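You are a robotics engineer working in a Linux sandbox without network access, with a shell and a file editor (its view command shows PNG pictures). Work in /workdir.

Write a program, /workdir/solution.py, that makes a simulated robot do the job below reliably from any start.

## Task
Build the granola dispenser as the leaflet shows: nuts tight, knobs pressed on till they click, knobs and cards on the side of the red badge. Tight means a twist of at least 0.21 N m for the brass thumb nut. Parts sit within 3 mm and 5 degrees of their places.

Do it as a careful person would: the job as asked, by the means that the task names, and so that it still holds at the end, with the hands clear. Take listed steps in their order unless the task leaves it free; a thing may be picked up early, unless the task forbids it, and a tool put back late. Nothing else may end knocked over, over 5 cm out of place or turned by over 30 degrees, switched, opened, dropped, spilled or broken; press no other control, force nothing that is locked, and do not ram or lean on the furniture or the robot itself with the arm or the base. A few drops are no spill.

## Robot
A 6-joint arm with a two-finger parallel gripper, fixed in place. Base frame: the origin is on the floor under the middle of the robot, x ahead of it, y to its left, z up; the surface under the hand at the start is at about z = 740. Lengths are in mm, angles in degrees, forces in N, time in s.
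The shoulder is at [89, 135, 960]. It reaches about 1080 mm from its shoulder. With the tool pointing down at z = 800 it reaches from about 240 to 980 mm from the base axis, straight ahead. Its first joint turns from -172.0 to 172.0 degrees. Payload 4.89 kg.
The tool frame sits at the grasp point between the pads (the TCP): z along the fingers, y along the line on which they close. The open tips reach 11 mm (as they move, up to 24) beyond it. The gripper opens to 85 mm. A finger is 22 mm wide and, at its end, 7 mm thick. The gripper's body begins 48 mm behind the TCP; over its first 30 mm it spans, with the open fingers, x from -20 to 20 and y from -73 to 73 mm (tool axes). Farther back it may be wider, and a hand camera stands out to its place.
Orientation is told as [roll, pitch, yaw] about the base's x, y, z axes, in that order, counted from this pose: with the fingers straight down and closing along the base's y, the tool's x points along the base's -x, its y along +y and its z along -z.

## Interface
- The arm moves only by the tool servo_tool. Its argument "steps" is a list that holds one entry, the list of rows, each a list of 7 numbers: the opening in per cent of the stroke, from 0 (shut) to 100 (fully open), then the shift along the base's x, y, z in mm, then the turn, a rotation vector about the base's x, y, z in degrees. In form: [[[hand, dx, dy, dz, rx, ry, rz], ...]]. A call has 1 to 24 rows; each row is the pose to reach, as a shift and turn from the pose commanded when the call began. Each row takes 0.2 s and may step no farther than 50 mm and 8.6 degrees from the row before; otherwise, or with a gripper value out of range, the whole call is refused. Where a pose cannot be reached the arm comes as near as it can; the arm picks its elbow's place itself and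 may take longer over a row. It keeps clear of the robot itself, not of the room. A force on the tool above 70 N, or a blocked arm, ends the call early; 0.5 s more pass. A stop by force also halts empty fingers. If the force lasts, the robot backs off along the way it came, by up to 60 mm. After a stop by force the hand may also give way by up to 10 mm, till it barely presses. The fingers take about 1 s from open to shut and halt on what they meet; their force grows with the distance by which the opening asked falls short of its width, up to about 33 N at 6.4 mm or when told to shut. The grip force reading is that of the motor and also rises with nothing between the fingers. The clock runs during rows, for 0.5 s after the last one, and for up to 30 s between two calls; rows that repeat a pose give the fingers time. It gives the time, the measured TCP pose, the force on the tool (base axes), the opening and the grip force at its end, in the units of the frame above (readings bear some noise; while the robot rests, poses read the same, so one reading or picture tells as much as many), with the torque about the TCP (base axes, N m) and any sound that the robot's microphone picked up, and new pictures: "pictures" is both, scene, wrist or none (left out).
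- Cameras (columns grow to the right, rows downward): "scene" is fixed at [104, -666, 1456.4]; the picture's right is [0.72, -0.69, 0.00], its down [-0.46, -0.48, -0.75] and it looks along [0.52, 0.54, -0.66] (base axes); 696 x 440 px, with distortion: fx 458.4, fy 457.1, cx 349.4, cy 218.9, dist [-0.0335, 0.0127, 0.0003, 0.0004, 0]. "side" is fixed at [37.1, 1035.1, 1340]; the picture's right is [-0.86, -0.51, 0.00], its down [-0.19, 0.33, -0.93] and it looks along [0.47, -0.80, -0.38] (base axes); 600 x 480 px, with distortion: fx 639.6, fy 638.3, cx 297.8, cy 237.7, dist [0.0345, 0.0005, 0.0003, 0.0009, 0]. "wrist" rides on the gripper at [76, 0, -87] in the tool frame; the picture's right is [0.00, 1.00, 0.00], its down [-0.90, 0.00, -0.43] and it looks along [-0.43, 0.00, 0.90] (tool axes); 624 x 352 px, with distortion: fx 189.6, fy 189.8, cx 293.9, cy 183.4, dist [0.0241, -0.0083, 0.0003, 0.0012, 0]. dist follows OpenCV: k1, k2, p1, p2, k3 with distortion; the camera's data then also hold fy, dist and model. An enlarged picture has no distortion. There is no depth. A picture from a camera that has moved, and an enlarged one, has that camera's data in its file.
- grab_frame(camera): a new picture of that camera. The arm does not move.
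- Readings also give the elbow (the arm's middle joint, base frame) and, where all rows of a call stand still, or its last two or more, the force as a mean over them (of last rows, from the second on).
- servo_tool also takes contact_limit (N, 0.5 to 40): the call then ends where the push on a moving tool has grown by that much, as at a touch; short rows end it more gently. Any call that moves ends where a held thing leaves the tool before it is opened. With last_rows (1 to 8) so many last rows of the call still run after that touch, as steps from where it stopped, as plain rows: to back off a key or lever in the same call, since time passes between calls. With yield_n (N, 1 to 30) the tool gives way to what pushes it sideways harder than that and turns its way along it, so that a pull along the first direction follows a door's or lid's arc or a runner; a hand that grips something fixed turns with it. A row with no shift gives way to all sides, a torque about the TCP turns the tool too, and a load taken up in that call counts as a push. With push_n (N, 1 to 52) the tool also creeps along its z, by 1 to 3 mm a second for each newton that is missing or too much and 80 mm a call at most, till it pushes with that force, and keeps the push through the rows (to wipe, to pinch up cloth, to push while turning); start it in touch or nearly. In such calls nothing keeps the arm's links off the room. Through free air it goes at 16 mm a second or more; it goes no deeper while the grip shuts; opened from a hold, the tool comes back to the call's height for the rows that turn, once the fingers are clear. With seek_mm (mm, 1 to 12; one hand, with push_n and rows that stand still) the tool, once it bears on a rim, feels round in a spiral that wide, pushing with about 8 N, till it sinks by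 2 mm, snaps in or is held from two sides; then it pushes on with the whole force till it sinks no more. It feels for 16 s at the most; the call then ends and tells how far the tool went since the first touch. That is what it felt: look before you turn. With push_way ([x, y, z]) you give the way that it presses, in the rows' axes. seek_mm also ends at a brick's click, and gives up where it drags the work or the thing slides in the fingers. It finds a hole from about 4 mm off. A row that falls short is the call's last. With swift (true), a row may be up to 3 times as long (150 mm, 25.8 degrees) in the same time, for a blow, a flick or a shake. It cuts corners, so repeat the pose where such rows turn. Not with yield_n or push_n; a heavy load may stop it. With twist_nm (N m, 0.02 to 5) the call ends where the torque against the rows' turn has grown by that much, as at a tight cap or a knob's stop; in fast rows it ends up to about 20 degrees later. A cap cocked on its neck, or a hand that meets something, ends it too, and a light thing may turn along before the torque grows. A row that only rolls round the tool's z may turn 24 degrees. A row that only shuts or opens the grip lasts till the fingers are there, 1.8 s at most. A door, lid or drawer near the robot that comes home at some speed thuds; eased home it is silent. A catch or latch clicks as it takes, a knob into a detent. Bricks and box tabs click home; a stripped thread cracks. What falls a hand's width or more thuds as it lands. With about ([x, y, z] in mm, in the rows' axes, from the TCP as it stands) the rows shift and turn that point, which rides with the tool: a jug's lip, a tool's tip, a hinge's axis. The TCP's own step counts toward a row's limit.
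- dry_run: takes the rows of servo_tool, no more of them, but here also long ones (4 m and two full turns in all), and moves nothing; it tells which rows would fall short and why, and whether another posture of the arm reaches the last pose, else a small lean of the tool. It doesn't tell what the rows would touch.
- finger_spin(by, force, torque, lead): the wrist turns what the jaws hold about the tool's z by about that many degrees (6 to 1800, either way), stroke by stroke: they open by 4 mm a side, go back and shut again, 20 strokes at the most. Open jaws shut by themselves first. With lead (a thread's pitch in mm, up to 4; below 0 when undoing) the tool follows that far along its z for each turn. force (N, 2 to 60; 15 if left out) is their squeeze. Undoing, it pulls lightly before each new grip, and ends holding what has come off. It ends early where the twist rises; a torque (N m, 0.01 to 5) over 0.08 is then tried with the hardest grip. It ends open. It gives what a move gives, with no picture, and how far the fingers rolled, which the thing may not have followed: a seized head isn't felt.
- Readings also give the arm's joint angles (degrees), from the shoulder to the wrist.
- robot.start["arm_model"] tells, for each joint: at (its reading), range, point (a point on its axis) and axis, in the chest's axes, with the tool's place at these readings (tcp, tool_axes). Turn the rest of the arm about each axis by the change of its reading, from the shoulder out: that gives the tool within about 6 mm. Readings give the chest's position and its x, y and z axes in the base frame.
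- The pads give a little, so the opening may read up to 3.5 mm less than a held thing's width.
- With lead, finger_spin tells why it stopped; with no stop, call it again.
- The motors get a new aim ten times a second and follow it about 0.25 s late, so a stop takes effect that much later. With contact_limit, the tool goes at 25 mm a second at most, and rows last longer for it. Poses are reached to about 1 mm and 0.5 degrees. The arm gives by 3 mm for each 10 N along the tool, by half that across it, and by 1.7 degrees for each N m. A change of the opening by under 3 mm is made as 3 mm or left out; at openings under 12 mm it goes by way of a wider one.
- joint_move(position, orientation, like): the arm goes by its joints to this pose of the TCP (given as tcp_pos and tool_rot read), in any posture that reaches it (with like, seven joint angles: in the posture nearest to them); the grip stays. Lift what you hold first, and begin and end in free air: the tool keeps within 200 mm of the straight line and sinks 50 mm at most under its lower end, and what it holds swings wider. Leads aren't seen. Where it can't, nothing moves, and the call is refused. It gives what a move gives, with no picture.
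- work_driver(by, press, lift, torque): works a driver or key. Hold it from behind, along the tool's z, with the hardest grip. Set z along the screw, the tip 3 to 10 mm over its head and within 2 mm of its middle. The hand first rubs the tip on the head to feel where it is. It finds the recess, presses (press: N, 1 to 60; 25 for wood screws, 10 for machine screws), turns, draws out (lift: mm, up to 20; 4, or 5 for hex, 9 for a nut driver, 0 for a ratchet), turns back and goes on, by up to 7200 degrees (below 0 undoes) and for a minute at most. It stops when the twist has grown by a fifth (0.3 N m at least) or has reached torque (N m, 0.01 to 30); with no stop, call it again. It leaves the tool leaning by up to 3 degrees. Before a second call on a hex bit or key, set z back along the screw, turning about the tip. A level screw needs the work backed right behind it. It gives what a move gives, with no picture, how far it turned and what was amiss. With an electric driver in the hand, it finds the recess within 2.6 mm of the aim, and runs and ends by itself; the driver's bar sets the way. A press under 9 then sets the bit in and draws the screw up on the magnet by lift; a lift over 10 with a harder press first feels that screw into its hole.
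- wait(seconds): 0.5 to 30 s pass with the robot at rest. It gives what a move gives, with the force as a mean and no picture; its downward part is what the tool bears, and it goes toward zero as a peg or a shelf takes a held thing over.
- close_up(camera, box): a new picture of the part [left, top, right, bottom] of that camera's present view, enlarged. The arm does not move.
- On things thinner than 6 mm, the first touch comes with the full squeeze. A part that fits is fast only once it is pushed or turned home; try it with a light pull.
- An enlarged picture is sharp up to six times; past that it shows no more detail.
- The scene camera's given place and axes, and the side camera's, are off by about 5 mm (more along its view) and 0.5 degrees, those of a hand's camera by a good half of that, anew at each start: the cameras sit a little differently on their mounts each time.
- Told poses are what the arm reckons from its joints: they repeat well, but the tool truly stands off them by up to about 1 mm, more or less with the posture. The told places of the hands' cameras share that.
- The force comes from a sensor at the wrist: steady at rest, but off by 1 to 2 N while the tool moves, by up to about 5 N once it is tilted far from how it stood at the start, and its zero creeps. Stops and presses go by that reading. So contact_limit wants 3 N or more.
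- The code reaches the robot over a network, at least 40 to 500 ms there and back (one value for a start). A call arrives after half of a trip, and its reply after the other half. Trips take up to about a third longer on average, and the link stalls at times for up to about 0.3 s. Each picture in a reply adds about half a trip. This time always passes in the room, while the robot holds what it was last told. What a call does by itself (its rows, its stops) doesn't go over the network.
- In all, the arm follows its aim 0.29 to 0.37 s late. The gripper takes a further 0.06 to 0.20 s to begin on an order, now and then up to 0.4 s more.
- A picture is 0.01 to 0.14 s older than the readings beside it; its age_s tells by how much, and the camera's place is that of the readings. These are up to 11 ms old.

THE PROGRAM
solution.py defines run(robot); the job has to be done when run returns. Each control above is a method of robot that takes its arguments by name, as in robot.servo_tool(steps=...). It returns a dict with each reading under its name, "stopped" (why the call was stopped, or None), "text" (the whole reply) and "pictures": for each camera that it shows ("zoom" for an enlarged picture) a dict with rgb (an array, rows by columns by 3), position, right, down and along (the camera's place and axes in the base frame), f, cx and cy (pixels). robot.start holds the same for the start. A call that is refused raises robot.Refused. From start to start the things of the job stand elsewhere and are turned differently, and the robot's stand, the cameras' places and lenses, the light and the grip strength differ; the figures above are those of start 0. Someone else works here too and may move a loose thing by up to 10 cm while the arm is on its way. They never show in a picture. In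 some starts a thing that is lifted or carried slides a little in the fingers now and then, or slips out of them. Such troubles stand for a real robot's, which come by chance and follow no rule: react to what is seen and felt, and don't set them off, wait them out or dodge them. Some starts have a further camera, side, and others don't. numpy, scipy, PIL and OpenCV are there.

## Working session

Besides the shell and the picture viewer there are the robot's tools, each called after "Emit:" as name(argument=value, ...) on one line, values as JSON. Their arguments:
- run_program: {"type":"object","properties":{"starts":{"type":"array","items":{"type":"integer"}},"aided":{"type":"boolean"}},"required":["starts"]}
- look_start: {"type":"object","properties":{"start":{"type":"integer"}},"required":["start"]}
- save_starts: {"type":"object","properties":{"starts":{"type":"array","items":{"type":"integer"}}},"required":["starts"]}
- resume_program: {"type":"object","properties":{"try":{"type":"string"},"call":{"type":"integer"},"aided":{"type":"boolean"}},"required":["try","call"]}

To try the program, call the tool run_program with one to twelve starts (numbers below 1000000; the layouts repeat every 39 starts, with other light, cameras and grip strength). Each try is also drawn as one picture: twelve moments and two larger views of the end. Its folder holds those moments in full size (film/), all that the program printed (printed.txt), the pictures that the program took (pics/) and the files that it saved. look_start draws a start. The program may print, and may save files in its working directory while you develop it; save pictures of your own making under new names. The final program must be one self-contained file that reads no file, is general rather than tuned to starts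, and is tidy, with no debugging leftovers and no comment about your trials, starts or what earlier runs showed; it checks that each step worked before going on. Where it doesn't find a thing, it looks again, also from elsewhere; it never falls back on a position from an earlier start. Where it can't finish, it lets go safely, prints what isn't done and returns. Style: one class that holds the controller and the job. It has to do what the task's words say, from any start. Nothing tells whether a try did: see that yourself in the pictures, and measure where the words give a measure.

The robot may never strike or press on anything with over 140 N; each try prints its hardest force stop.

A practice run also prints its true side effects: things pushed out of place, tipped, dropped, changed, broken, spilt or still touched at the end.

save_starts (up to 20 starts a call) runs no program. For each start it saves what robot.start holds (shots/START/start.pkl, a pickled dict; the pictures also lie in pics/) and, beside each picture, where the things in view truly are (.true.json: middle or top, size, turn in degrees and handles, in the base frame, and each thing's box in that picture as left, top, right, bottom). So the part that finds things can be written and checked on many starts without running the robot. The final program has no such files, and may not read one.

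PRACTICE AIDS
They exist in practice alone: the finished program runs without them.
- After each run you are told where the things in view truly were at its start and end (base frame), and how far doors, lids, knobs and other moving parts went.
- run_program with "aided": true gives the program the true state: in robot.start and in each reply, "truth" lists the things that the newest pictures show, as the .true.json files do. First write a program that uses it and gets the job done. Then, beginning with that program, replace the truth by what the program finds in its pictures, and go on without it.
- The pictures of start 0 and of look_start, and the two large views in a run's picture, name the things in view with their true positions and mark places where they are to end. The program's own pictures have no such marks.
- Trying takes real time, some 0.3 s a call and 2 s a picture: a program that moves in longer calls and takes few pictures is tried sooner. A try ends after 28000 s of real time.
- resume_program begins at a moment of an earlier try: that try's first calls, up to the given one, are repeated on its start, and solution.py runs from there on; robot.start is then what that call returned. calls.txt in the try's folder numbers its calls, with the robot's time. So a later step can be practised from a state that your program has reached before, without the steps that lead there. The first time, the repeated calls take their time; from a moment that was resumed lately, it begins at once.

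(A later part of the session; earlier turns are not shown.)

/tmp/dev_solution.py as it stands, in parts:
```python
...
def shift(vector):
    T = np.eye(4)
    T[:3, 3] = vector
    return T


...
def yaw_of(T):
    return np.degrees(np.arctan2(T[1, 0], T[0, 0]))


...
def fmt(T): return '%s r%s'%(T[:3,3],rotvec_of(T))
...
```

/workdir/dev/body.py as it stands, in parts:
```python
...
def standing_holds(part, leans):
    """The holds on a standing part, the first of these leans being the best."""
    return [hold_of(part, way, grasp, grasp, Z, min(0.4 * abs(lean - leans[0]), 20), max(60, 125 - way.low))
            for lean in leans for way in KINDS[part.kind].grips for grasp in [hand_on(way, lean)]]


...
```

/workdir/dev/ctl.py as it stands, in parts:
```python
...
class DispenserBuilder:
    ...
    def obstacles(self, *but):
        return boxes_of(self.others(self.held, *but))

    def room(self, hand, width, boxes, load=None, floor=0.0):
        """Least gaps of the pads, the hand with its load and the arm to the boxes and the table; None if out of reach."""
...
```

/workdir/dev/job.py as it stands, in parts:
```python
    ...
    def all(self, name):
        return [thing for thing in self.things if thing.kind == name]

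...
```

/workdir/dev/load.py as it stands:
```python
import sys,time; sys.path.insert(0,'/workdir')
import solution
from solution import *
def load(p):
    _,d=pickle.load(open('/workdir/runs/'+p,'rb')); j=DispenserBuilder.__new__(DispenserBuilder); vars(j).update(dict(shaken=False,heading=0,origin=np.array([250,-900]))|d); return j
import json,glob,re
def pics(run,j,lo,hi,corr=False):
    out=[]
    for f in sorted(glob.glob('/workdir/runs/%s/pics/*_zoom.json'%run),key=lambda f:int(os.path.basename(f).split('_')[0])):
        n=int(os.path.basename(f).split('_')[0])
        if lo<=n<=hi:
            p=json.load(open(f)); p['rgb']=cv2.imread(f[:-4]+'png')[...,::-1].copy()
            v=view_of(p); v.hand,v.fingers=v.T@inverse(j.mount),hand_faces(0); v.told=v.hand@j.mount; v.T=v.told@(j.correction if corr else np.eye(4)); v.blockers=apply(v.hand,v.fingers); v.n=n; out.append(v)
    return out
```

Emit:
run_program(starts=[244,245,246,247,248,249,250,251])

```text
start 244: the program ran to its end; ended at 1586 s after 601 calls; force stops 0; side effects: none; picture: runs/055_start244/film.png
truly, at the start (base frame, mm): crumb catcher middle [557.0, -86.0, 748.0], turned -89.0 degrees; wooden bridge middle [666.0, -112.0, 745.0], turned -84.0 degrees; dispenser chute middle [647.0, 234.0, 758.0], turned -25.0 degrees; wheel housing middle [754.0, 221.0, 770.0], turned 87.0 degrees; hopper seal middle [681.0, 346.0, 747.0], turned -167.0 degrees; clear hopper middle [842.0, 107.0, 792.0], turned -19.0 degrees; hopper lid middle [862.0, 313.0, 754.0], turned -180.0 degrees; paddle wheel middle [608.0, 69.0, 759.0], turned -104.0 degrees; orange granola card middle [548.0, -454.0, 771.0], turned -75.0 degrees; dispenser chute middle [566.0, -356.0, 758.0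], turned 11.0 degrees; wheel housing middle [713.0, -369.0, 770.0], turned -111.0 degrees; hopper seal middle [787.0, -477.0, 747.0], turned 81.0 degrees; clear hopper middle [828.0, -356.0, 792.0], turned -82.0 degrees; hopper lid middle [942.0, -514.0, 754.0], turned 83.0 degrees; paddle wheel middle [600.0, -284.0, 759.0], turned -90.0 degrees; teal muesli card middle [590.0, -442.0, 771.0], turned -75.0 degrees
truly, at the end (base frame, mm): crumb catcher middle [795.0, -100.0, 759.0], turned -90.0 degrees; wooden bridge middle [796.0, -100.0, 843.0], turned -90.0 degrees; dispenser chute middle [797.0, -48.0, 844.0], turned -90.0 degrees; wheel housing middle [796.0, -48.0, 885.0], turned 90.0 degrees; hopper seal middle [796.0, -48.0, 917.0], turned 180.0 degrees; clear hopper middle [792.0, -48.0, 964.0], turned -90.0 degrees; hopper lid middle [795.0, -47.0, 1023.0], turned 180.0 degrees; paddle wheel middle [785.0, -48.0, 888.0], turned -90.0 degrees; orange granola card middle [747.0, -48.0, 1014.0], turned -90.0 degrees; dispenser chute middle [796.0, -152.0, 844.0], turned 0.0 degrees; wheel housing middle [796.0, -152.0, 885.0], turned -90.0 degrees; hopper seal middle [796.0, -152.0, 917.0], turned 0.0 degrees; clear hopper middle [792.0, -152.0, 964.0], turned -90.0 degrees; hopper lid middle [795.0, -152.0, 1023.0], turned 90.0 degrees; paddle wheel middle [785.0, -153.0, 888.0], turned -90.0 degrees; teal muesli card middle [747.0, -152.0, 1014.0], turned -90.0 degrees
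The dispenser is built.

start 245: the program ran to its end; ended at 1812 s after 806 calls; force stops 0; side effects: none; picture: runs/055_start245/film.png
truly, at the start (base frame, mm): crumb catcher middle [904.0, -37.0, 748.0], turned 89.0 degrees; wooden bridge middle [785.0, -58.0, 745.0], turned 86.0 degrees; dispenser chute middle [692.0, -268.0, 758.0], turned 15.0 degrees; wheel housing middle [782.0, -366.0, 770.0], turned -5.0 degrees; hopper seal middle [750.0, -465.0, 747.0], turned 132.0 degrees; clear hopper middle [593.0, -268.0, 792.0], turned 179.0 degrees; hopper lid middle [627.0, -411.0, 754.0], turned 88.0 degrees; paddle wheel middle [818.0, -248.0, 759.0], turned 85.0 degrees; orange granola card middle [874.0, 340.0, 771.0], turned 75.0 degrees; dispenser chute middle [643.0, 169.0, 758.0], turned 98.0 degrees; wheel housing middle [702.0, 275.0, 770.0], turned 90.0 degrees; hopper seal middle [693.0, 397.0, 747.0], turned 93.0 degrees; clear hopper middle [520.0, 188.0, 792.0], turned -34.0 degrees; hopper lid middle [577.0, 367.0, 754.0], turned -5.0 degrees; paddle wheel middle [814.0, 185.0, 759.0], turned 87.0 degrees; teal muesli card middle [832.0, 351.0, 771.0], turned 75.0 degrees
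truly, at the end (base frame, mm): crumb catcher middle [655.0, -50.0, 759.0], turned 90.0 degrees; wooden bridge middle [655.0, -50.0, 843.0], turned 90.0 degrees; dispenser chute middle [655.0, -102.0, 844.0], turned -90.0 degrees; wheel housing middle [655.0, -103.0, 885.0], turned -91.0 degrees; hopper seal middle [655.0, -103.0, 917.0], turned 180.0 degrees; clear hopper middle [659.0, -103.0, 964.0], turned 90.0 degrees; hopper lid middle [655.0, -103.0, 1023.0], turned 89.0 degrees; paddle wheel middle [664.0, -103.0, 888.0], turned 89.0 degrees; orange granola card middle [703.0, -103.0, 1014.0], turned 90.0 degrees; dispenser chute middle [655.0, 1.0, 844.0], turned 0.0 degrees; wheel housing middle [655.0, 1.0, 885.0], turned 90.0 degrees; hopper seal middle [655.0, 1.0, 917.0], turned 90.0 degrees; clear hopper middle [659.0, 2.0, 964.0], turned 90.0 degrees; hopper lid middle [655.0, 1.0, 1023.0], turned 0.0 degrees; paddle wheel middle [664.0, 1.0, 888.0], turned 90.0 degrees; teal muesli card middle [703.0, 1.0, 1014.0], turned 90.0 degrees
While fitting the seal: the seal slipped in the fingers.
While fitting the seal: the seal does not go in.
The dispenser is built.

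start 246: the program ran to its end; ended at 1896 s after 767 calls; force stops 0; side effects: none; picture: runs/055_start246/film.png
truly, at the start (base frame, mm): crumb catcher middle [564.0, 40.0, 748.0], turned -85.0 degrees; wooden bridge middle [668.0, 62.0, 745.0], turned -95.0 degrees; dispenser chute middle [691.0, 247.0, 758.0], turned -171.0 degrees; wheel housing middle [598.0, 343.0, 770.0], turned 70.0 degrees; hopper seal middle [725.0, 390.0, 747.0], turned -73.0 degrees; clear hopper middle [857.0, 277.0, 792.0], turned 154.0 degrees; hopper lid middle [858.0, 424.0, 754.0], turned 60.0 degrees; paddle wheel middle [594.0, 249.0, 759.0], turned -77.0 degrees; orange granola card middle [572.0, -373.0, 771.0], turned -87.0 degrees; dispenser chute middle [640.0, -268.0, 758.0], turned -64.0 degrees; wheel housing middle [755.0, -156.0, 770.0], turned -72.0 degrees; hopper seal middle [733.0, -361.0, 747.0], turned 115.0 degrees; clear hopper middle [904.0, -172.0, 792.0], turned -120.0 degrees; hopper lid middle [861.0, -374.0, 754.0], turned -72.0 degrees; paddle wheel middle [592.0, -126.0, 759.0], turned -64.0 degrees; teal muesli card middle [616.0, -370.0, 771.0], turned -87.0 degrees
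truly, at the end (base frame, mm): crumb catcher middle [796.0, 49.0, 759.0], turned -90.0 degrees; wooden bridge middle [795.0, 49.0, 843.0], turned -90.0 degrees; dispenser chute middle [795.0, 101.0, 844.0], turned 89.0 degrees; wheel housing middle [795.0, 101.0, 885.0], turned 90.0 degrees; hopper seal middle [794.0, 101.0, 917.0], turned -90.0 degrees; clear hopper middle [791.0, 101.0, 964.0], turned -90.0 degrees; hopper lid middle [795.0, 101.0, 1023.0], turned 0.0 degrees; paddle wheel middle [785.0, 101.0, 888.0], turned -90.0 degrees; orange granola card middle [747.0, 101.0, 1014.0], turned -90.0 degrees; dispenser chute middle [795.0, -3.0, 844.0], turned -90.0 degrees; wheel housing middle [795.0, -3.0, 885.0], turned -91.0 degrees; hopper seal middle [795.0, -3.0, 917.0], turned 89.0 degrees; clear hopper middle [791.0, -3.0, 964.0], turned -91.0 degrees; hopper lid middle [795.0, -3.0, 1023.0], turned -91.0 degrees; paddle wheel middle [786.0, -3.0, 888.0], turned -91.0 degrees; teal muesli card middle [746.0, -3.0, 1014.0], turned -91.0 degrees
While fitting the bridge: the bridge slipped out of the fingers.
While fitting the housing: the housing slipped out of the fingers.
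While fitting the hopper: the hopper slipped out of the fingers.
While fitting the hopper: the hopper slipped out of the fingers.
The dispenser is built.

start 247: the program ran to its end; ended at 1578 s after 635 calls; force stops 0; side effects: none; picture: runs/055_start247/film.png
truly, at the start (base frame, mm): crumb catcher middle [549.0, -14.0, 748.0], turned -90.0 degrees; wooden bridge middle [666.0, -23.0, 745.0], turned -87.0 degrees; dispenser chute middle [705.0, 194.0, 758.0], turned -95.0 degrees; wheel housing middle [849.0, 432.0, 770.0], turned 180.0 degrees; hopper seal middle [584.0, 370.0, 747.0], turned 147.0 degrees; clear hopper middle [819.0, 229.0, 792.0], turned -93.0 degrees; hopper lid middle [829.0, 340.0, 754.0], turned -88.0 degrees; paddle wheel middle [597.0, 211.0, 759.0], turned -116.0 degrees; orange granola card middle [564.0, -390.0, 771.0], turned -111.0 degrees; dispenser chute middle [715.0, -199.0, 758.0], turned -85.0 degrees; wheel housing middle [595.0, -284.0, 770.0], turned 175.0 degrees; hopper seal middle [784.0, -457.0, 747.0], turned 4.0 degrees; clear hopper middle [701.0, -299.0, 792.0], turned -90.0 degrees; hopper lid middle [919.0, -444.0, 754.0], turned -25.0 degrees; paddle wheel middle [613.0, -194.0, 759.0], turned -86.0 degrees; teal muesli card middle [606.0, -406.0, 771.0], turned -111.0 degrees
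truly, at the end (base frame, mm): crumb catcher middle [796.0, 0.0, 759.0], turned -90.0 degrees; wooden bridge middle [796.0, 0.0, 843.0], turned -90.0 degrees; dispenser chute middle [797.0, 52.0, 844.0], turned -180.0 degrees; wheel housing middle [796.0, 52.0, 885.0], turned 91.0 degrees; hopper seal middle [796.0, 52.0, 917.0], turned 91.0 degrees; clear hopper middle [792.0, 52.0, 964.0], turned -89.0 degrees; hopper lid middle [796.0, 52.0, 1023.0], turned -89.0 degrees; paddle wheel middle [785.0, 52.0, 888.0], turned -89.0 degrees; orange granola card middle [747.0, 51.0, 1014.0], turned -89.0 degrees; dispenser chute middle [796.0, -52.0, 844.0], turned -90.0 degrees; wheel housing middle [796.0, -52.0, 885.0], turned 90.0 degrees; hopper seal middle [795.0, -52.0, 917.0], turned 0.0 degrees; clear hopper middle [791.0, -52.0, 964.0], turned -90.0 degrees; hopper lid middle [795.0, -53.0, 1023.0], turned 0.0 degrees; paddle wheel middle [785.0, -51.0, 888.0], turned -90.0 degrees; teal muesli card middle [746.0, -53.0, 1014.0], turned -90.0 degrees
While fitting the catcher: the catcher could not be picked up.
The dispenser is built.

start 248: the program ran to its end; ended at 1730 s after 764 calls; force stops 0; side effects: none; picture: runs/055_start248/film.png
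truly, at the start (base frame, mm): crumb catcher middle [568.0, 21.0, 748.0], turned -90.0 degrees; wooden bridge middle [671.0, 42.0, 745.0], turned -84.0 degrees; dispenser chute middle [711.0, 250.0, 758.0], turned 84.0 degrees; wheel housing middle [665.0, 342.0, 770.0], turned -114.0 degrees; hopper seal middle [618.0, 455.0, 747.0], turned 52.0 degrees; clear hopper middle [827.0, 256.0, 792.0], turned -101.0 degrees; hopper lid middle [774.0, 404.0, 754.0], turned -4.0 degrees; paddle wheel middle [605.0, 258.0, 759.0], turned -94.0 degrees; orange granola card middle [581.0, -355.0, 771.0], turned -99.0 degrees; dispenser chute middle [738.0, -212.0, 758.0], turned -105.0 degrees; wheel housing middle [959.0, -68.0, 770.0], turned -168.0 degrees; hopper seal middle [710.0, -359.0, 747.0], turned -122.0 degrees; clear hopper middle [860.0, -214.0, 792.0], turned 22.0 degrees; hopper lid middle [833.0, -400.0, 754.0], turned -42.0 degrees; paddle wheel middle [594.0, -168.0, 759.0], turned -92.0 degrees; teal muesli card middle [625.0, -361.0, 771.0], turned -99.0 degrees
truly, at the end (base frame, mm): crumb catcher middle [796.0, 50.0, 759.0], turned -90.0 degrees; wooden bridge middle [796.0, 50.0, 843.0], turned -90.0 degrees; dispenser chute middle [796.0, 102.0, 844.0], turned 0.0 degrees; wheel housing middle [796.0, 103.0, 885.0], turned -90.0 degrees; hopper seal middle [795.0, 103.0, 917.0], turned 0.0 degrees; clear hopper middle [792.0, 102.0, 964.0], turned -90.0 degrees; hopper lid middle [795.0, 102.0, 1023.0], turned 1.0 degrees; paddle wheel middle [785.0, 102.0, 888.0], turned -90.0 degrees; orange granola card middle [747.0, 103.0, 1014.0], turned -89.0 degrees; dispenser chute middle [797.0, -2.0, 844.0], turned -180.0 degrees; wheel housing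 middle [797.0, -2.0, 885.0], turned 90.0 degrees; hopper seal middle [796.0, -2.0, 917.0], turned -90.0 degrees; clear hopper middle [793.0, -2.0, 964.0], turned -90.0 degrees; hopper lid middle [796.0, -2.0, 1023.0], turned 0.0 degrees; paddle wheel middle [787.0, -3.0, 888.0], turned -90.0 degrees; teal muesli card middle [749.0, -2.0, 1014.0], turned -90.0 degrees
While fitting the card: the card slipped out of the fingers.
While fitting the card: the card slipped out of the fingers.
While fitting the lid: the lid slipped out of the fingers.
The dispenser is built.

start 249: the program ran to its end; ended at 1863 s after 647 calls; force stops 0; side effects: none; picture: runs/055_start249/film.png
truly, at the start (base frame, mm): crumb catcher middle [667.0, -94.0, 748.0], turned -86.0 degrees; wooden bridge middle [759.0, -47.0, 745.0], turned -89.0 degrees; dispenser chute middle [806.0, 140.0, 758.0], turned -89.0 degrees; wheel housing middle [796.0, 248.0, 770.0], turned -63.0 degrees; hopper seal middle [732.0, 345.0, 747.0], turned -64.0 degrees; clear hopper middle [915.0, 167.0, 792.0], turned -74.0 degrees; hopper lid middle [899.0, 296.0, 754.0], turned -88.0 degrees; paddle wheel middle [678.0, 182.0, 759.0], turned -59.0 degrees; orange granola card middle [665.0, -409.0, 771.0], turned -73.0 degrees; dispenser chute middle [810.0, -294.0, 758.0], turned 31.0 degrees; wheel housing middle [904.0, -300.0, 770.0], turned -66.0 degrees; hopper seal middle [795.0, -411.0, 747.0], turned -93.0 degrees; clear hopper middle [1034.0, -233.0, 792.0], turned 77.0 degrees; hopper lid middle [968.0, -464.0, 754.0], turned 153.0 degrees; paddle wheel middle [678.0, -249.0, 759.0], turned -93.0 degrees; teal muesli card middle [707.0, -396.0, 771.0], turned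 -73.0 degrees
truly, at the end (base frame, mm): crumb catcher middle [896.0, -51.0, 759.0], turned -90.0 degrees; wooden bridge middle [895.0, -51.0, 843.0], turned -90.0 degrees; dispenser chute middle [894.0, 2.0, 844.0], turned 180.0 degrees; wheel housing middle [894.0, 1.0, 885.0], turned -90.0 degrees; hopper seal middle [894.0, 2.0, 917.0], turned -90.0 degrees; clear hopper middle [890.0, 2.0, 964.0], turned -90.0 degrees; hopper lid middle [895.0, 2.0, 1023.0], turned -90.0 degrees; paddle wheel middle [883.0, 2.0, 888.0], turned -90.0 degrees; orange granola card middle [846.0, 3.0, 1014.0], turned -90.0 degrees; dispenser chute middle [896.0, -102.0, 844.0], turned -90.0 degrees; wheel housing middle [896.0, -102.0, 885.0], turned -90.0 degrees; hopper seal middle [895.0, -102.0, 917.0], turned 0.0 degrees; clear hopper middle [891.0, -103.0, 964.0], turned -89.0 degrees; hopper lid middle [894.0, -103.0, 1023.0], turned -180.0 degrees; paddle wheel middle [885.0, -102.0, 888.0], turned -90.0 degrees; teal muesli card middle [847.0, -103.0, 1014.0], turned -90.0 degrees
The dispenser is built.

start 250: the program ran to its end; ended at 3346 s after 1718 calls; force stops 0; side effects: none; picture: runs/055_start250/film.png
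truly, at the start (base frame, mm): crumb catcher middle [661.0, -71.0, 748.0], turned -86.0 degrees; wooden bridge middle [778.0, -31.0, 745.0], turned -91.0 degrees; dispenser chute middle [807.0, 157.0, 758.0], turned 168.0 degrees; wheel housing middle [696.0, 226.0, 770.0], turned -37.0 degrees; hopper seal middle [791.0, 350.0, 747.0], turned -97.0 degrees; clear hopper middle [956.0, 158.0, 792.0], turned -82.0 degrees; hopper lid middle [929.0, 309.0, 754.0], turned -7.0 degrees; paddle wheel middle [679.0, 123.0, 759.0], turned -91.0 degrees; orange granola card middle [662.0, -458.0, 771.0], turned -91.0 degrees; dispenser chute middle [772.0, -237.0, 758.0], turned -80.0 degrees; wheel housing middle [810.0, -424.0, 770.0], turned 169.0 degrees; hopper seal middle [876.0, -581.0, 747.0], turned -173.0 degrees; clear hopper middle [903.0, -297.0, 792.0], turned -178.0 degrees; hopper lid middle [1031.0, -415.0, 754.0], turned 144.0 degrees; paddle wheel middle [677.0, -268.0, 759.0], turned -90.0 degrees; teal muesli card middle [706.0, -459.0, 771.0], turned -91.0 degrees
truly, at the end (base frame, mm): crumb catcher middle [895.0, -51.0, 759.0], turned -89.0 degrees; wooden bridge middle [896.0, -50.0, 843.0], turned -90.0 degrees; dispenser chute middle [896.0, 2.0, 844.0], turned 90.0 degrees; wheel housing middle [895.0, 2.0, 885.0], turned -91.0 degrees; hopper seal middle [895.0, 2.0, 917.0], turned -91.0 degrees; clear hopper middle [956.0, 158.0, 792.0], turned -82.0 degrees; hopper lid middle [929.0, 309.0, 754.0], turned -7.0 degrees; paddle wheel middle [886.0, 3.0, 888.0], turned -91.0 degrees; orange granola card middle [662.0, -458.0, 771.0], turned -91.0 degrees; dispenser chute middle [897.0, -101.0, 844.0], turned -180.0 degrees; wheel housing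 middle [900.0, -101.0, 889.0], turned 89.0 degrees; hopper seal middle [894.0, -102.0, 924.0], turned -91.0 degrees; clear hopper middle [903.0, -297.0, 792.0], turned -178.0 degrees; hopper lid middle [1031.0, -415.0, 754.0], turned 144.0 degrees; paddle wheel middle [889.0, -101.0, 890.0], turned -89.0 degrees; teal muesli card middle [706.0, -459.0, 771.0], turned -91.0 degrees
While fitting the seal: the seal is not seen in its place.
While fitting the seal: the seal does not go in.
While fitting the seal: the seal does not go in.
While fitting the seal: the seal does not go in.
While fitting the seal: the seal does not go in.
While fitting the seal: the seal does not go in.
While fitting the seal: the seal does not go in.
While fitting the seal: the seal does not go in.
While fitting the seal: the seal does not go in.
While fitting the seal: the seal does not go in.
While fitting the seal: the seal does not go in.
While fitting the seal: the seal does not go in.
Stopped: the seal could not be fitted.
Not done: right seal, left hopper, right hopper, left card, right card, left lid, right lid.

start 251: the program ran to its end; ended at 526 s after 141 calls; force stops 0; side effects: none; picture: runs/055_start251/film.png
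truly, at the start (base frame, mm): crumb catcher middle [839.0, -73.0, 748.0], turned 95.0 degrees; wooden bridge middle [730.0, -109.0, 745.0], turned 89.0 degrees; dispenser chute middle [570.0, -427.0, 758.0], turned -78.0 degrees; wheel housing middle [723.0, -366.0, 770.0], turned -94.0 degrees; hopper seal middle [478.0, -535.0, 747.0], turned -94.0 degrees; clear hopper middle [547.0, -311.0, 792.0], turned 70.0 degrees; hopper lid middle [701.0, -464.0, 754.0], turned -172.0 degrees; paddle wheel middle [832.0, -292.0, 759.0], turned 76.0 degrees; orange granola card middle [838.0, 302.0, 771.0], turned 76.0 degrees; dispenser chute middle [711.0, 89.0, 758.0], turned 84.0 degrees; wheel housing middle [651.0, 212.0, 770.0], turned -41.0 degrees; hopper seal middle [712.0, 388.0, 747.0], turned -74.0 degrees; clear hopper middle [527.0, 114.0, 792.0], turned 96.0 degrees; hopper lid middle [458.0, 258.0, 754.0], turned -78.0 degrees; paddle wheel middle [811.0, 104.0, 759.0], turned 91.0 degrees; teal muesli card middle [795.0, 313.0, 771.0], turned 76.0 degrees
truly, at the end (base frame, mm): crumb catcher middle [606.0, -100.0, 759.0], turned 90.0 degrees; wooden bridge middle [606.0, -100.0, 843.0], turned 90.0 degrees; dispenser chute middle [570.0, -427.0, 758.0], turned -78.0 degrees; wheel housing middle [723.0, -366.0, 770.0], turned -94.0 degrees; hopper seal middle [478.0, -535.0, 747.0], turned -94.0 degrees; clear hopper middle [547.0, -311.0, 792.0], turned 70.0 degrees; hopper lid middle [701.0, -464.0, 754.0], turned -172.0 degrees; paddle wheel middle [832.0, -292.0, 759.0], turned 76.0 degrees; orange granola card middle [838.0, 302.0, 771.0], turned 76.0 degrees; dispenser chute middle [711.0, 89.0, 758.0], turned 84.0 degrees; wheel housing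 middle [651.0, 212.0, 770.0], turned -41.0 degrees; hopper seal middle [712.0, 388.0, 747.0], turned -74.0 degrees; clear hopper middle [527.0, 114.0, 792.0], turned 96.0 degrees; hopper lid middle [458.0, 258.0, 754.0], turned -78.0 degrees; paddle wheel middle [811.0, 104.0, 759.0], turned 91.0 degrees; teal muesli card middle [795.0, 313.0, 771.0], turned 76.0 degrees
Stopped: the nut is out of reach.
Not done: right nut, left chute, right chute, left housing, right housing, left wheel, right wheel, left knob, right knob, left seal, right seal, left hopper, right hopper, left card, right card, left lid, right lid.
```

```bash
cd /workdir/runs/055_start250 && ls | head -50 | tr '\n' ' '; echo; grep -n "TAKE\|TROUBLE" log.txt | cut -c1-150 | head -24
```

```text
calls.txt ck_bridge0.pkl ck_catcher0.pkl ck_chute-1.pkl ck_chute1.pkl ck_housing-1.pkl ck_housing1.pkl ck_knob-1.pkl ck_knob1.pkl ck_nut-1.pkl ck_nut1.pkl ck_seal-1.pkl ck_seal1.pkl ck_tr1027.pkl ck_tr1141.pkl ck_tr1255.pkl ck_tr1371.pkl ck_tr1485.pkl ck_tr1599.pkl ck_tr1713.pkl ck_tr448.pkl ck_tr571.pkl ck_tr685.pkl ck_tr799.pkl ck_tr913.pkl ck_wheel-1.pkl ck_wheel1.pkl film film.png log.txt pics printed.txt save.pkl solution.py trace.txt 
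11:  68 TAKE catcher [661.42 -72.34 740.83] r[ 0.    0.   93.41] lean 0 -> 0 to tilt 0 [895.64 -52.3 ] cost 5.8  width 58 t 164.1
33:  95 TAKE bridge [778.53 -32.19 740.83] r[ 0.    0.   88.43] lean 0 -> 0 to tilt 0 [894.86 -51.73] cost 10.2  width 72 t 217.3
48: 117 TAKE nut [725.28 417.23 740.83] r[0. 0. 0.] lean 0 -> 0 to tilt 0 [896.05  63.65] cost 1.0  width 28 t 259.7
70: 141 TAKE nut [649.35 339.2  740.83] r[0. 0. 0.] lean 0 -> 0 to tilt 0 [ 894.4  -166.34] cost 0.6  width 28 t 468.3
88: 166 TAKE chute [807.04 154.81 740.83] r[ 0.    0.   78.04] lean 0 -> 0 to tilt 0 [895.68   0.67] cost 1.9  width 58 t 678.0
108: 188 TAKE chute [ 770.3  -237.98  740.83] r[0.   0.   8.95] lean 0 -> 0 to tilt 0 [ 895.11 -103.64] cost 2.2  width 58 t 724.2
128: 211 TAKE housing [697.7  223.18 740.83] r[  0.     0.   142.12] lean 0 -> 0 to tilt 0 [896.25   0.46] cost 1.1  width 57.4 t 773.5
145: 234 TAKE housing [ 808.03 -424.92  740.83] r[  0.     0.   168.73] lean 0 -> 0 to tilt 0 [ 895.85 -103.35] cost 2.0  width 57.4 t 822.5
167: 263 TAKE wheel [691.19 120.8  740.83] r[ -0.    -0.   -92.36] lean 0 -> 0 to tilt 0 [896.25   0.47] cost 8.4  width 16 t 882.2
187: 292 TAKE wheel [ 686.8  -268.53  740.83] r[  0.     0.   -89.85] lean 0 -> 0 to tilt 0 [ 895.   -102.95] cost 9.2  width 16 t 945.3
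207: 318 TAKE knob [878.3  410.61 740.83] r[0. 0. 0.] lean 45 -> 45 to tilt 90 [853.33   1.83] cost 7.3  width 34.5 t 1001.4
234: 350 TAKE knob [ 686.24 -385.97  740.83] r[0. 0. 0.] lean 45 -> 45 to tilt 90 [ 852.97 -103.35] cost 6.5  width 34.5 t 1069.8
261: 383 TAKE seal [789.4  348.7  740.83] r[ 0.    0.   82.26] lean 0 -> 0 to tilt 0 [896.02   1.19] cost 0.6  width 58 t 1140.6
278: 412 TAKE seal [ 874.83 -581.69  740.83] r[0.   0.   6.04] lean 45 -> 45 to tilt 0 [ 895.71 -102.38] cost 26.4  width 58 t 1198.2
305: 448 TROUBLE the seal is not seen in its place
315: 478 TAKE seal [ 893.61 -104.25  913.63] r[ 0.22  6.21 -1.26] lean 6 -> 0 to tilt 0 [ 895.47 -103.41] cost 4.3  width 58 t 1327.2
378: 571 TROUBLE the seal does not go in
392: 591 TAKE seal [722.61 229.96 740.83] r[0.   0.   0.19] lean 0 -> 0 to tilt 0 [ 894.86 -103.31] cost 0.5  width 58 t 1506.3
453: 685 TROUBLE the seal does not go in
463: 705 TAKE seal [725.44 230.45 740.83] r[ 0.    0.   -0.12] lean 0 -> 0 to tilt 0 [ 894.86 -103.31] cost 0.5  width 58 t 1692.2
524: 799 TROUBLE the seal does not go in
534: 819 TAKE seal [722.92 229.88 740.83] r[ 0.    0.   -0.03] lean 0 -> 0 to tilt 0 [ 894.86 -103.31] cost 0.5  width 58 t 1878.1
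595: 913 TROUBLE the seal does not go in
605: 933 TAKE seal [722.61 230.13 740.83] r[  0.     0.   -45.22] lean 0 -> 0 to tilt 0 [ 894.86 -103.31] cost 1.4  width 58 t 2065.8
```

```bash
cd /workdir/runs/055_start251 && ls | tr '\n' ' '; echo; tail -n 32 log.txt | cut -c1-190
```

```text
calls.txt ck_bridge0.pkl ck_catcher0.pkl ck_nut-1.pkl ck_nut1.pkl film film.png log.txt pics printed.txt save.pkl solution.py trace.txt 
  96    measure bridge moved [ 0.25 -0.49  0.  ] r[0. 0. 0.] 0.86 #13
  99    measure bridge moved [ 0.15 -0.19  0.  ] r[ 0.    0.   -0.02] 0.83 #14
 102    grip 72.0 41.8 [-0.8 -0.3 -0.6]
 103    measure bridge moved [ 0.01 -0.3   0.  ] r[ 0.    0.   -0.02] 0.8 #15
 103    grasp off plan [0.13 0.17 0.28] r[-0.04  0.03  0.07]
 103    in hand [-0.02 -0.    0.05] r[-0.   -0.12 -0.  ] 0.81 #16
 107    in hand [ 0.   -0.01  0.  ] r[-0.   -0.    0.01] 0.81 #17
 107    in hand [ 0.42 -0.01 -0.19] r[0.   0.04 0.02] 0.84 #18
 110    in hand [-0.  0.  0.] r[ 0. -0.  0.] 0.81 #19
 110    in hand [ 0.42  0.01 -0.17] r[0.   0.07 0.01] 0.83 #20
 112    stop touch [-0.3 -1.   0.2]
 112    short [ 0.25 -0.35 -0.  ] [-0.5 -0.5  1.1]
 116    measure bridge moved [-0.19 -0.16  0.  ] r[ 0.   0.  -0.1] 0.84 #21
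 116 checkpoint nut -1
 116 TAKE nut [ 717.15 -280.74  740.1 ] r[0. 0. 0.] lean 0 -> 0 to tilt 0 [ 605.68 -215.5 ] cost 1.0  width 28 t 304.1
 118    measure nut moved [0.63 0.67 0.  ] r[0. 0. 0.] 0.78 #22
 121    measure nut moved [-0.02  0.16  0.  ] r[0. 0. 0.] 0.83 #23
 124    grip 27.9 42.5 [-0.9 -0.3 -0.4]
 125    measure nut moved [0.15 0.06 0.  ] r[0. 0. 0.] 0.82 #24
 125    grasp off plan [ 0.04 -0.04  0.62] r[-0.14 -0.28  0.1 ]
 125    in hand [ 0.06  0.03 -0.11] r[-0.   -0.78  0.01] 0.84 #25
 129    in hand [ 0.   -0.09 -0.  ] r[-0.   -0.    0.65] 0.77 #26
 129    in hand [-0.01 -0.07 -0.19] r[-0.   -0.28  0.01] 0.8 #27
 129    measure stud moved [0.68 0.52 0.  ] r[0. 0. 0.] 0.71 #28
 132    in hand [ 0.   -0.03  0.  ] r[-0.    0.    0.12] 0.81 #29
 132    in hand [ 0.05 -0.04 -0.14] r[-0.   -0.51  0.01] 0.81 #30
 134    stop touch [-1.3 -0.6 -0.5]
 134    short [-0.05 -0.28 -0.4 ] [-0.5  0.3  0.3]
 135    spin [ 605.  -215.6  885.1] 240.0 None [0.02, -0.12, -0.01]
 137    spin [ 604.4 -215.2  881.8] 1000.0 None [0.1, -0.11, -0.01]
 139    spin [ 605.5 -215.3  878.7] 920.0 the twist at the wrist rose to the torque asked for [0.05, -0.16, -0.02]
 140 checkpoint nut 1
```

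```bash
cd /workdir/runs/055_start250 && sed -n 278,316p log.txt | cut -c1-170; cd ../055_start251; head -n 12 log.txt | cut -c1-220; sed -n 1,254p /workdir/dev/job.py | sed -n 175,254p
```

```text
 412 TAKE seal [ 874.83 -581.69  740.83] r[0.   0.   6.04] lean 45 -> 45 to tilt 0 [ 895.71 -102.38] cost 26.4  width 58 t 1198.2
 414    measure seal moved [ 0.81 -0.44  0.  ] r[ 0.    0.   -0.07] 0.86 #177
 417    measure seal moved [-0.87 -2.3   0.  ] r[ 0.    0.   -0.47] 0.61 #178
 420    grip 50.5 3.6 [-0.2 -0.3  1.3]
 421    measure seal moved [ 0.37 -1.27  0.  ] r[ 0.   -0.   -0.91] 0.61 #179
 421    grasp off plan [-0.72 -0.74  1.6 ] r[ 0.59 -0.02  0.38]
 421    in hand [-2.95 -0.78  0.78] r[ 0.   -0.12  0.37] 0.82 #180
 426    in hand [ 0.   -0.11  0.  ] r[ 0.   -0.    0.38] 0.72 #181
 426    in hand [-1.   -0.08 -0.03] r[-0.    0.1   0.39] 0.8 #182
 426    in hand [-1.09  0.   -0.  ] r[-0.    0.11  0.  ] 0.79 #183
 426    in hand [ 0.   -0.09 -0.  ] r[-0.   -0.    0.45] 0.8 #184
 426    in hand [-0.98 -0.    0.  ] r[ 0.   -0.    0.64] 0.8 #185
 426    in hand [-0.11 -0.1  -0.01] r[ 0.    0.12 -0.19] 0.8 #186
 429    in hand [ 0.   -0.01  0.  ] r[0.   0.   0.16] 0.82 #187
 429    in hand [ 0.22 -0.01 -0.03] r[ 0.   -0.03  0.14] 0.82 #188
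 431    stop touch [-1.7 -1.8  1. ]
 431    short [-0.   -0.84  3.09] [-0.02  0.6   0.6 ]
 434    stop touch [-1.3 -1.9  0.3]
 434    short [ 1.45 -0.2   3.59] [-0.4  -0.01 -0.4 ]
 437    stop touch [-1.3 -1.6  0.7]
 437    short [0.35 1.02 3.25] [-0.1 -0.1  0.5]
 440    stop touch [-1.6 -1.9  0.7]
 440    short [-1.15  1.03  2.86] [-0.22  0.59  0.6 ]
 443    stop touch [-1.5 -1.5  1.1]
 443    short [-1.4  -0.63  1.57] [0.7  0.12 0.9 ]
 443    nudge [-0.18  0.15  0.  ]
 448    measure seal moved [-0.78  1.94  0.  ] r[ 0.   0.  -1.9] 0.44 #189
 448 TROUBLE the seal is not seen in its place
 448 look for seal [ 895.47 -103.41  910.03] r[ -0.    -0.   -91.66]
 468    sighting seal 30 range(161, 189, 4) [ 894.77 -104.3   921.45] tilt 6 share 0.77 colour 0.98 merit 9.2
 468    sighting seal 30 range(161, 189, 4) [ 909.71 -108.48  943.62] tilt 106 share 0.38 colour 0.60 merit 2.6
 468    sighting seal 30 range(161, 189, 4) [ 888.9  -123.71  946.09] tilt 77 share 0.28 colour 0.48 merit -0.3
 468    confirm seal 4 [ 893.61 -104.25  913.63] r[ 0.22  6.21 -1.26] #190
 470    measure nut moved [0.42 0.01 0.  ] r[0. 0. 0.] 0.75 #191
 472    measure nut moved [-0.36 -0.77  0.  ] r[0. 0. 0.] 0.76 #192
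 472    studs apart 229.56425417282784
 478    measure housing moved [-0.08 -0.61  0.  ] r[0.   0.   0.23] 0.63 #193
 478 TAKE seal [ 893.61 -104.25  913.63] r[ 0.22  6.21 -1.26] lean 6 -> 0 to tilt 0 [ 895.47 -103.41] cost 4.3  width 58 t 1327.2
 480    measure seal moved [ 0.57 -0.74  0.  ] r[ 0.   -0.   -0.14] 0.83 #194
  47 found [('seal', (475.0), (-533.0), 86, (1.56)), ('seal', (711.0), (389.0), 16, (1.51)), ('stand', (604.0), (-98.0), 90, (1.48)), ('lid', (698.0), (-463.0), 7, (1.45)), ('bridge', (729.0), (-107.0), 89, (1.44)), ('ca
  47 leaflet 1.31 [ 422.4 -267.5  740. ] r[ 0.  0. 87.]
  63 calibration [ 730.27 -109.29  740.1 ] r[ 0.12  0.23 89.38] [-2.15  2.63  0.74] r[ 0.18  0.07 -0.19] [0.88 0.86 0.85 0.87 0.91 0.9  0.86]
  63 found [('seal', (477.0), (-535.0), 86, (1.71)), ('seal', (712.0), (387.0), 16, (1.67)), ('bridge', (730.0), (-110.0), 89, (1.66)), ('catcher', (838.0), (-73.0), 95, (1.63)), ('lid', (700.0), (-465.0), 8, (1.63)), ('
  63 leaflet 1.32 [ 419.9 -270.   740.1] r[ 0.  0. 88.]
  63 checkpoint catcher 0
  65    measure stud moved [ 0.28 -0.93  0.  ] r[0. 0. 0.] 0.69 #0
  67    measure stud moved [ 0.37 -0.69  0.  ] r[0. 0. 0.] 0.73 #1
  67    studs apart 230.09420781600443
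  67 TAKE catcher [838.3  -73.45 740.1 ] r[ 0.    0.   95.02] lean 0 -> 0 to tilt 0 [ 604.82 -100.52] cost 5.7  width 58 t 189.2
  69    measure catcher moved [ 0.14 -0.43  0.  ] r[ 0.    0.   -0.04] 0.92 #2
  72    measure catcher moved [ 0.46 -0.26  0.  ] r[ 0.    0.   -0.01] 0.93 #3
    # ------------------------------------------------------------ choosing holds

    def comfort(self, hand, exact, rough, width, boxes):
        """A cost for standing at these shifts from a pose, which grows as things come near; infinite if it can't be done."""
        rooms, joints = [], []
        for rank, step in enumerate([*exact, *rough]):
            T = drawn_in(self.arm, shift(step) @ hand, 60 * (rank >= len(exact)))
            rooms.append(self.room(T, width, boxes))
            if rooms[-1] is None or min(rooms[-1]) < 0:
                return np.inf
            joints.append(posture(self.arm, T).joints)
        return np.maximum(0, (3, 10, 25) - np.min(rooms, axis=0)) @ (2, 1, 1) + max(0, 28 - np.min(joints, 0)[2]) / 3 + abs(joints[0][5]) / 50

    def choose(self, part, holds, goals, out, depth):
        """The best of these holds with the best of its goals, which the part slides into against out; None if none will do."""
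        boxes, best, least = self.obstacles(part), None, np.inf
        above = out * (depth + 30)
        for hold in sorted(holds, key=lambda hold: hold.cost):
            cost = hold.cost
            if cost < least - 1 and part is not self.held:
                pick, rough = part.T @ hold.meet, [hold.come * 30, hold.come * 60, hold.come * hold.hover, Z * 12, Z * 12 + hold.come * 30]
                cost += self.comfort(pick, (0 * Z, hold.come * hold.near), rough, hold.way.opening, boxes)
                cost += 30 * sum(np.linalg.norm((pick - T)[:3, 3]) < 10 and abs(pick[:3, 1] @ T[:3, 1]) > 0.9 for T in self.blocked)
            for goal, more in goals(hold) if cost < least - 1 else ():
                put = goal @ hold.grasp
                total = cost + more + tilt_of(put) / 10
                if total < least - 1:
                    total += self.comfort(put, (0 * Z, out * (depth + 4)), (above, (*above[:2], 70)), hold.way.opening - 2, boxes)
                    if total < least:
                        best, least = Record(**vars(hold), goal=goal, total=total), total
        return best

    def plan_building(self, part, home):
        """A plan to take the part straight to its place; of fallen parts only cards and knobs can have one."""
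        if part.kind == 'card' and part.slot is None or part.kind == 'knob' and tilt_of(part.T) > UPRIGHT:
            holds = lying_holds(part)
        else:
            leans = {'nut': (0,), 'knob': (45, 40, 50, 35, 55, 30, 60, -45)}.get(part.kind, LEANS)
            holds = standing_holds(part, leans) if tilt_of(part.T) < UPRIGHT else []
        return self.choose(part, holds, lambda hold: seats(part, home, hold.grasp), home[:3, 2], KINDS[part.kind].depth)

    def roominess(self, part, *shunned):
        """How well each cell of the table suits the part: roomy, in easy reach, away from the stand and these things."""
        cells, size = plan_points(self.corner, self.top.shape), abs(part_balls(part.kind)[:, :2]).max()
        free = np.pad(self.top & ~covered(self.others(part), self.corner, self.top.shape, 0), 1)
        return (np.minimum(CELL * cv2.distanceTransform(np.uint8(free), cv2.DIST_L2, 3)[1:-1, 1:-1], 60 + 2 * size)
                - np.maximum(0, abs(np.linalg.norm((cells - self.arm.root)[..., :2], axis=2) - 560) - 130) / 3
                - sum(np.maximum(0, 330 - np.linalg.norm(cells - t.T[:3, 3], axis=2)) / 4 for t in (*self.all('stand'), *shunned)))

    def plan_parking(self, part, holds, *shunned):
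        """A plan to set the part down on a roomy spot of the table, as nearly upright as may be."""
        cells, places = plan_points(self.corner, self.top.shape), []
        merit = self.roominess(part, *shunned) - np.linalg.norm(cells - part.T[:3, 3], axis=2) / 30
        for _ in range(3):
            places.append(cells.reshape(-1, 3)[merit.argmax()])
            merit[np.linalg.norm(cells - places[-1], axis=2) < 60] = -np.inf
        boxes = self.obstacles(part)

        def goals(hold):
            return ((T, cost) for T, cost in parkings(part, places, hold) if gaps(moved_balls(T, part_balls(part.kind)), boxes).min() > 8)
        return self.choose(part, holds, goals, Z, 0)

    def plan_dragging(self, part):
        """Where to put the shut finger tips on a part that can't be taken, and how to draw it to a better spot."""
        boxes, merit, points = self.obstacles(part), self.roominess(part), apply(part.T, surface_of(part.kind))
        balls, middle = np.pad(points[::1 + len(points) // 300], ((0, 0), (0, 1))), middle_of(part.shape, part.T)
        near = middle + 8 * unit(self.arm.root - middle)
        top = min(points[points[:, 2] > points[:, 2].max() - 2], key=lambda point: np.linalg.norm(point - near))
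        hands = [hand for hand in touches(self.arm, top) if self.comfort(hand, (0 * Z,), (Z * 40,), 0, boxes) < np.inf]
        least, best, most = min(gaps(balls, boxes).min() - 1.5, 6), None, 20

        def merit_at(point):
            return merit[tuple(np.clip((point[:2] - self.origin) / CELL, 0, np.array(merit.shape) - 1).astype(int))]

        for way in (pose(yaw=yaw)[:3, 0] for yaw in range(0, 360, 20)):
            steps = list(itertools.takewhile(lambda step: gaps(moved_balls(shift(step), balls), boxes).min() > least,
                                             np.arange(15, 121, 15)[:, None] * way))
            for count, hand in itertools.product(range(len(steps), 1, -2), hands):
                start, gain = shift(-4 * way) @ hand, merit_at(middle + steps[count - 1]) - merit_at(middle) + 15 * hand[2, 2]
                if gain > most:
```

View /workdir/runs/055_start251/film.png

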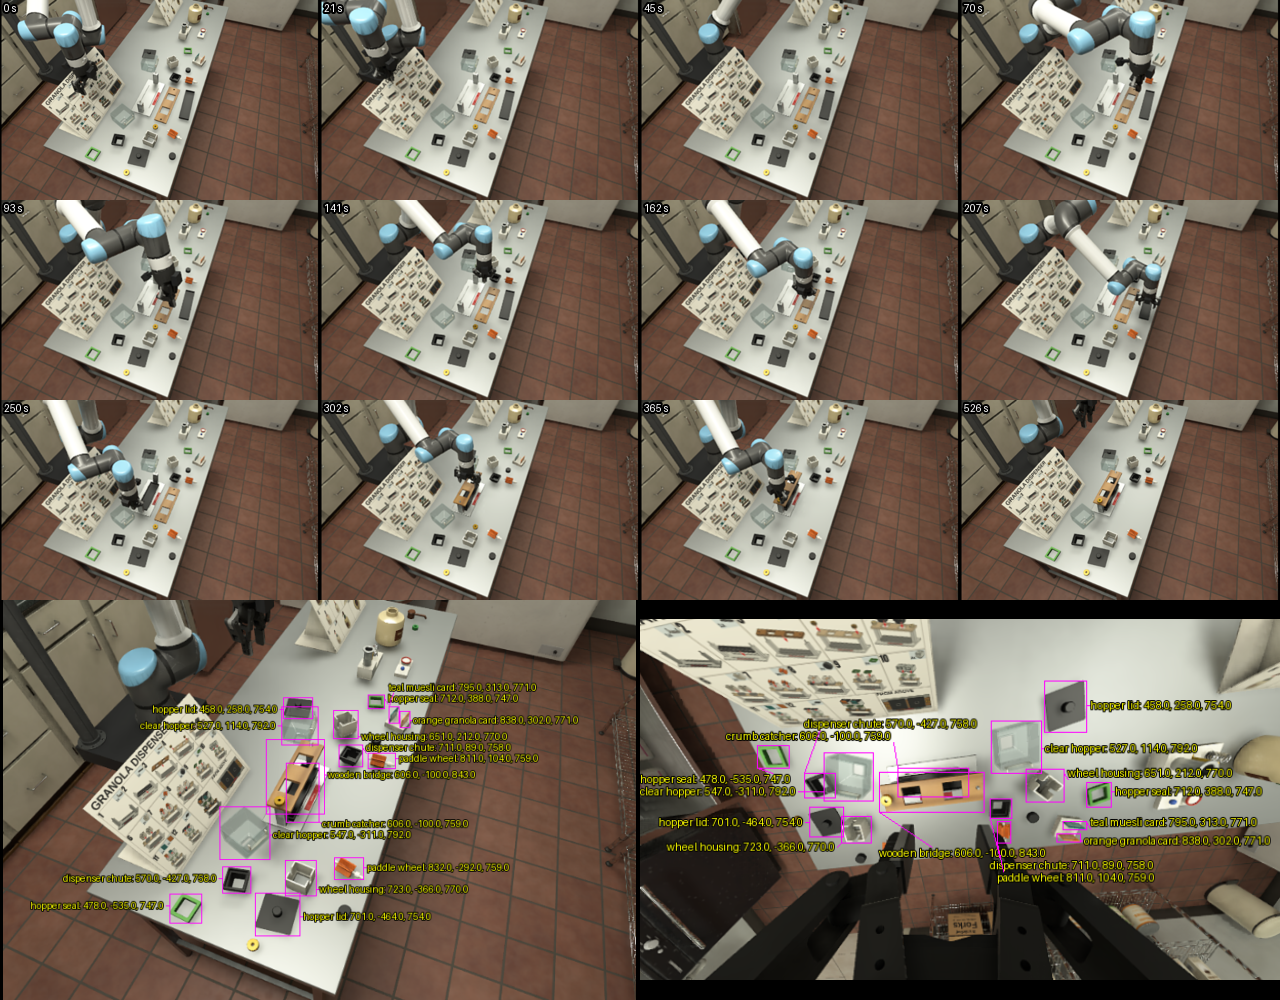

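```bash
cd /workdir/dev && cat > t38.py <<'EOF'
from load import *
j=load('055_start251/ck_nut1.pkl')
print(j.arm.root, j.heading)
for n in j.all('nut'): print(fmt(n.T), n.built, n.doubtful, np.linalg.norm((n.T[:3,3]-j.arm.root)[:2]))
for t in j.things:
    if t.kind in('stranger','leaflet'): print(t.kind, fmt(t.T), np.round(t.boxes)[:2])
n=[n for n in j.all('nut') if not n.built][0]
boxes=j.obstacles(n)
for h in standing_holds(n,(0,))[::3]:
    pick=n.T@h.meet
    print(round(yaw_of(pick)), [None if r is None else np.round(r).tolist() for r in (j.room(shift(Z*z)@pick,h.way.opening,boxes) for z in (0,30,90))])
EOF
python3 t38.py; grep -n -A22 "^def posture" body.py; grep -n -A22 "^def standing_holds" body.py;  grep -n -A25 "^def lying_holds" body.py
```

```text
[ 59.9   0.  960.1] -7.6786084995229436
[ 676.98 -557.75  740.1 ] r[0. 0. 0.] False False 831.7914693586184
[ 605.16 -214.82  848.1 ] r[ 0.    0.   89.98] True False 586.0494157715019
leaflet [ 407.91 -269.58  744.1 ] r[47.33 45.7  79.16] [[217. 148.  -3.  11.   0. 148.]]
stranger [ 456.53 -603.03  740.1 ] r[0.  0.  6.2] [[221.  31.   0. 290.   0.   0.]]
stranger [329.9 695.  740.1] r[0. 0. 0.] [[15. 12.  0. 90.  0.  0.]]
stranger [407.4  741.25 740.1 ] r[ 0.  0. 90.] [[124.  70.   0. 290.   0.   0.]]
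stranger [631.15 587.5  740.1 ] r[ 0.  0. 90.] [[102.  39.   0. 130.   0.   0.]]
stranger [661.23 816.37 740.1 ] r[ 0.    0.   70.41] [[113.  66.   0. 290.   0.   0.]]
stranger [761.15 627.5  740.1 ] r[ 0.  0. 90.] [[ 65.  26.   0. 110.   0.   0.]]
0 [[-12.0, -40.0, -55.0], [-12.0, -40.0, -47.0], [-12.0, -40.0, -47.0]]
45 [[-1.0, -40.0, -55.0], [-1.0, -40.0, -47.0], [-1.0, -40.0, -47.0]]
90 [[-19.0, -40.0, -55.0], [-19.0, -40.0, -47.0], [-19.0, -40.0, -47.0]]
135 [None, None, None]
180 [[-12.0, -40.0, -55.0], [-12.0, -40.0, -47.0], [-12.0, -40.0, -47.0]]
-135 [[-1.0, -48.0, -55.0], [-1.0, -48.0, -47.0], [-1.0, -48.0, -47.0]]
-90 [[-19.0, -40.0, -55.0], [-19.0, -40.0, -47.0], [-19.0, -40.0, -47.0]]
-45 [[-16.0, -43.0, -55.0], [-23.0, -43.0, -47.0], [-23.0, -43.0, -47.0]]
46:def posture(arm, hand):
47-    """Joint angles and balls round the links for this pose of the hand (elbow up), or None if out of reach."""
48-    up = hand[:3, 2]
49-    centre = hand[:3, 3] + arm.hand * up - arm.root
50-    far = np.hypot(*centre[:2])
51-    if far < arm.aside + 120:
52-        return None
53-    heading = np.arctan2(centre[1], centre[0]) - np.arcsin(arm.aside / far)
54-    out, side = np.array([np.cos(heading), np.sin(heading), 0]), np.array([-np.sin(heading), np.cos(heading), 0])
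55-    link = unit(np.cross(side, up))
56-    wrist = centre - arm.wrist * link - arm.aside * side
57-    cosine = (wrist @ wrist - arm.upper ** 2 - arm.fore ** 2) / (2 * arm.upper * arm.fore)
58-    if abs(cosine) > 0.975:
59-        return None
60-    bend = np.arccos(cosine)
61-    lean = np.arctan2(wrist @ out, wrist[2]) - np.arctan2(arm.fore * np.sin(bend), arm.upper + arm.fore * cosine)
62-    joints = np.degrees([heading, lean, bend, lean + bend + np.arctan2(link[2], link @ out), np.arccos(-side @ up),
63-                         -np.arctan2(-hand[:3, 1] @ link, hand[:3, 0] @ link)])
64-    if (joints < arm.limits[:, 0] + 5).any() or (joints > arm.limits[:, 1] - 5).any() or abs(joints[4] - 90) > 62:
65-        return None
66-    elbow = arm.upper * (np.sin(lean) * out + np.cos(lean) * Z)
67-    fore = arm.fore_aside * side
68-    links = ((arm.aside * side + elbow / 3, arm.aside * side + elbow, 52), (arm.aside * side + elbow, elbow + fore, 64),
169:def standing_holds(part, leans):
170-    """The holds on a standing part, the first of these leans being the best."""
171-    return [hold_of(part, way, grasp, grasp, Z, min(0.4 * abs(lean - leans[0]), 20), max(60, 125 - way.low))
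172-            for lean in leans for way in KINDS[part.kind].grips for grasp in [hand_on(way, lean)]]
173-
174-
175-def fingers_fit(name, way, grasp, width):
176-    """Whether the hand can come straight to this pose and shut to that width without meeting the part."""
177-    x, y, z = apply(inverse(grasp), surface_of(name)).T
178-    behind = z + tip_reach(way.width) + way.margin
179-    fingers = (abs(x) < 11 + 2 * way.margin) & (abs(y) > width / 2 + 1.5) & (abs(y) < way.opening / 2 + 10 + 0.6 * behind) & (behind > 0)
180-    return not (fingers | (abs(x) < 24) & (z > 40)).any()
181-
182-
183-def lying_holds(part):
184-    """The holds on a part however it lies; the fingers close along a more or less level line.
185-
186-    To reach farther, a standing wall may be met askew, so that the fingers turn the part as they shut."""
187-    holds = []
188-    for way in KINDS[part.kind].pinches:
189-        x, y, z = (part.T @ way.T)[2, :3]
190-        wall = way.width < 10 and tilt_of(part.T) < UPRIGHT
191-        for lean, inset, aside in itertools.product(range(-60, 61, 15), (10, 4, 0.5), (0, -way.aside, way.aside)):
183:def lying_holds(part):
184-    """The holds on a part however it lies; the fingers close along a more or less level line.
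185-
186-    To reach farther, a standing wall may be met askew, so that the fingers turn the part as they shut."""
187-    holds = []
188-    for way in KINDS[part.kind].pinches:
189-        x, y, z = (part.T @ way.T)[2, :3]
190-        wall = way.width < 10 and tilt_of(part.T) < UPRIGHT
191-        for lean, inset, aside in itertools.product(range(-60, 61, 15), (10, 4, 0.5), (0, -way.aside, way.aside)):
192-            grasp = way.T @ turn(Y * (np.degrees(np.arctan2(x, z)) + lean)) @ pose(aside, 0, tip_reach(way.width) - inset)
193-            if abs(y) < 0.5 and fingers_fit(part.kind, way, grasp, way.width):
194-                for skew in (0, 12, -12, 24, -24) if wall and abs(lean) > 40 else (0,):
195-                    meet = turn(Z * skew, way.T[:3, 3]) @ grasp
196-                    cost = 25 * abs(y) + abs(lean) / 10 + 5 / inset + abs(aside) / 3 + abs(skew) / 2
197-                    if not skew or fingers_fit(part.kind, way, meet, way.opening - 7):
198-                        holds.append(hold_of(part, way, grasp, meet, (part.T @ meet)[:3, 2], cost))
199-    return holds
200-
201-
202-def touches(arm, point):
203-    """Poses of the shut hand, upright or leaning, whose lowest edge is on this point."""
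204-    tips, inward = np.array(spots(11, 7, -tip_reach(0))), np.degrees(np.arctan2(*(arm.root - point)[1::-1]))
205-    for lean, toward, yaw in itertools.product((0, 15, 30, 45, 60), range(10, 360, 30), TWO):
206-        hand = pose(yaw=inward + toward) @ turn(Y * lean) @ pose(yaw=yaw)
207-        corners = apply(hand, tips)
208-        yield shift(point - corners[corners[:, 2] < corners[:, 2].min() + 1].mean(0)) @ hand
```

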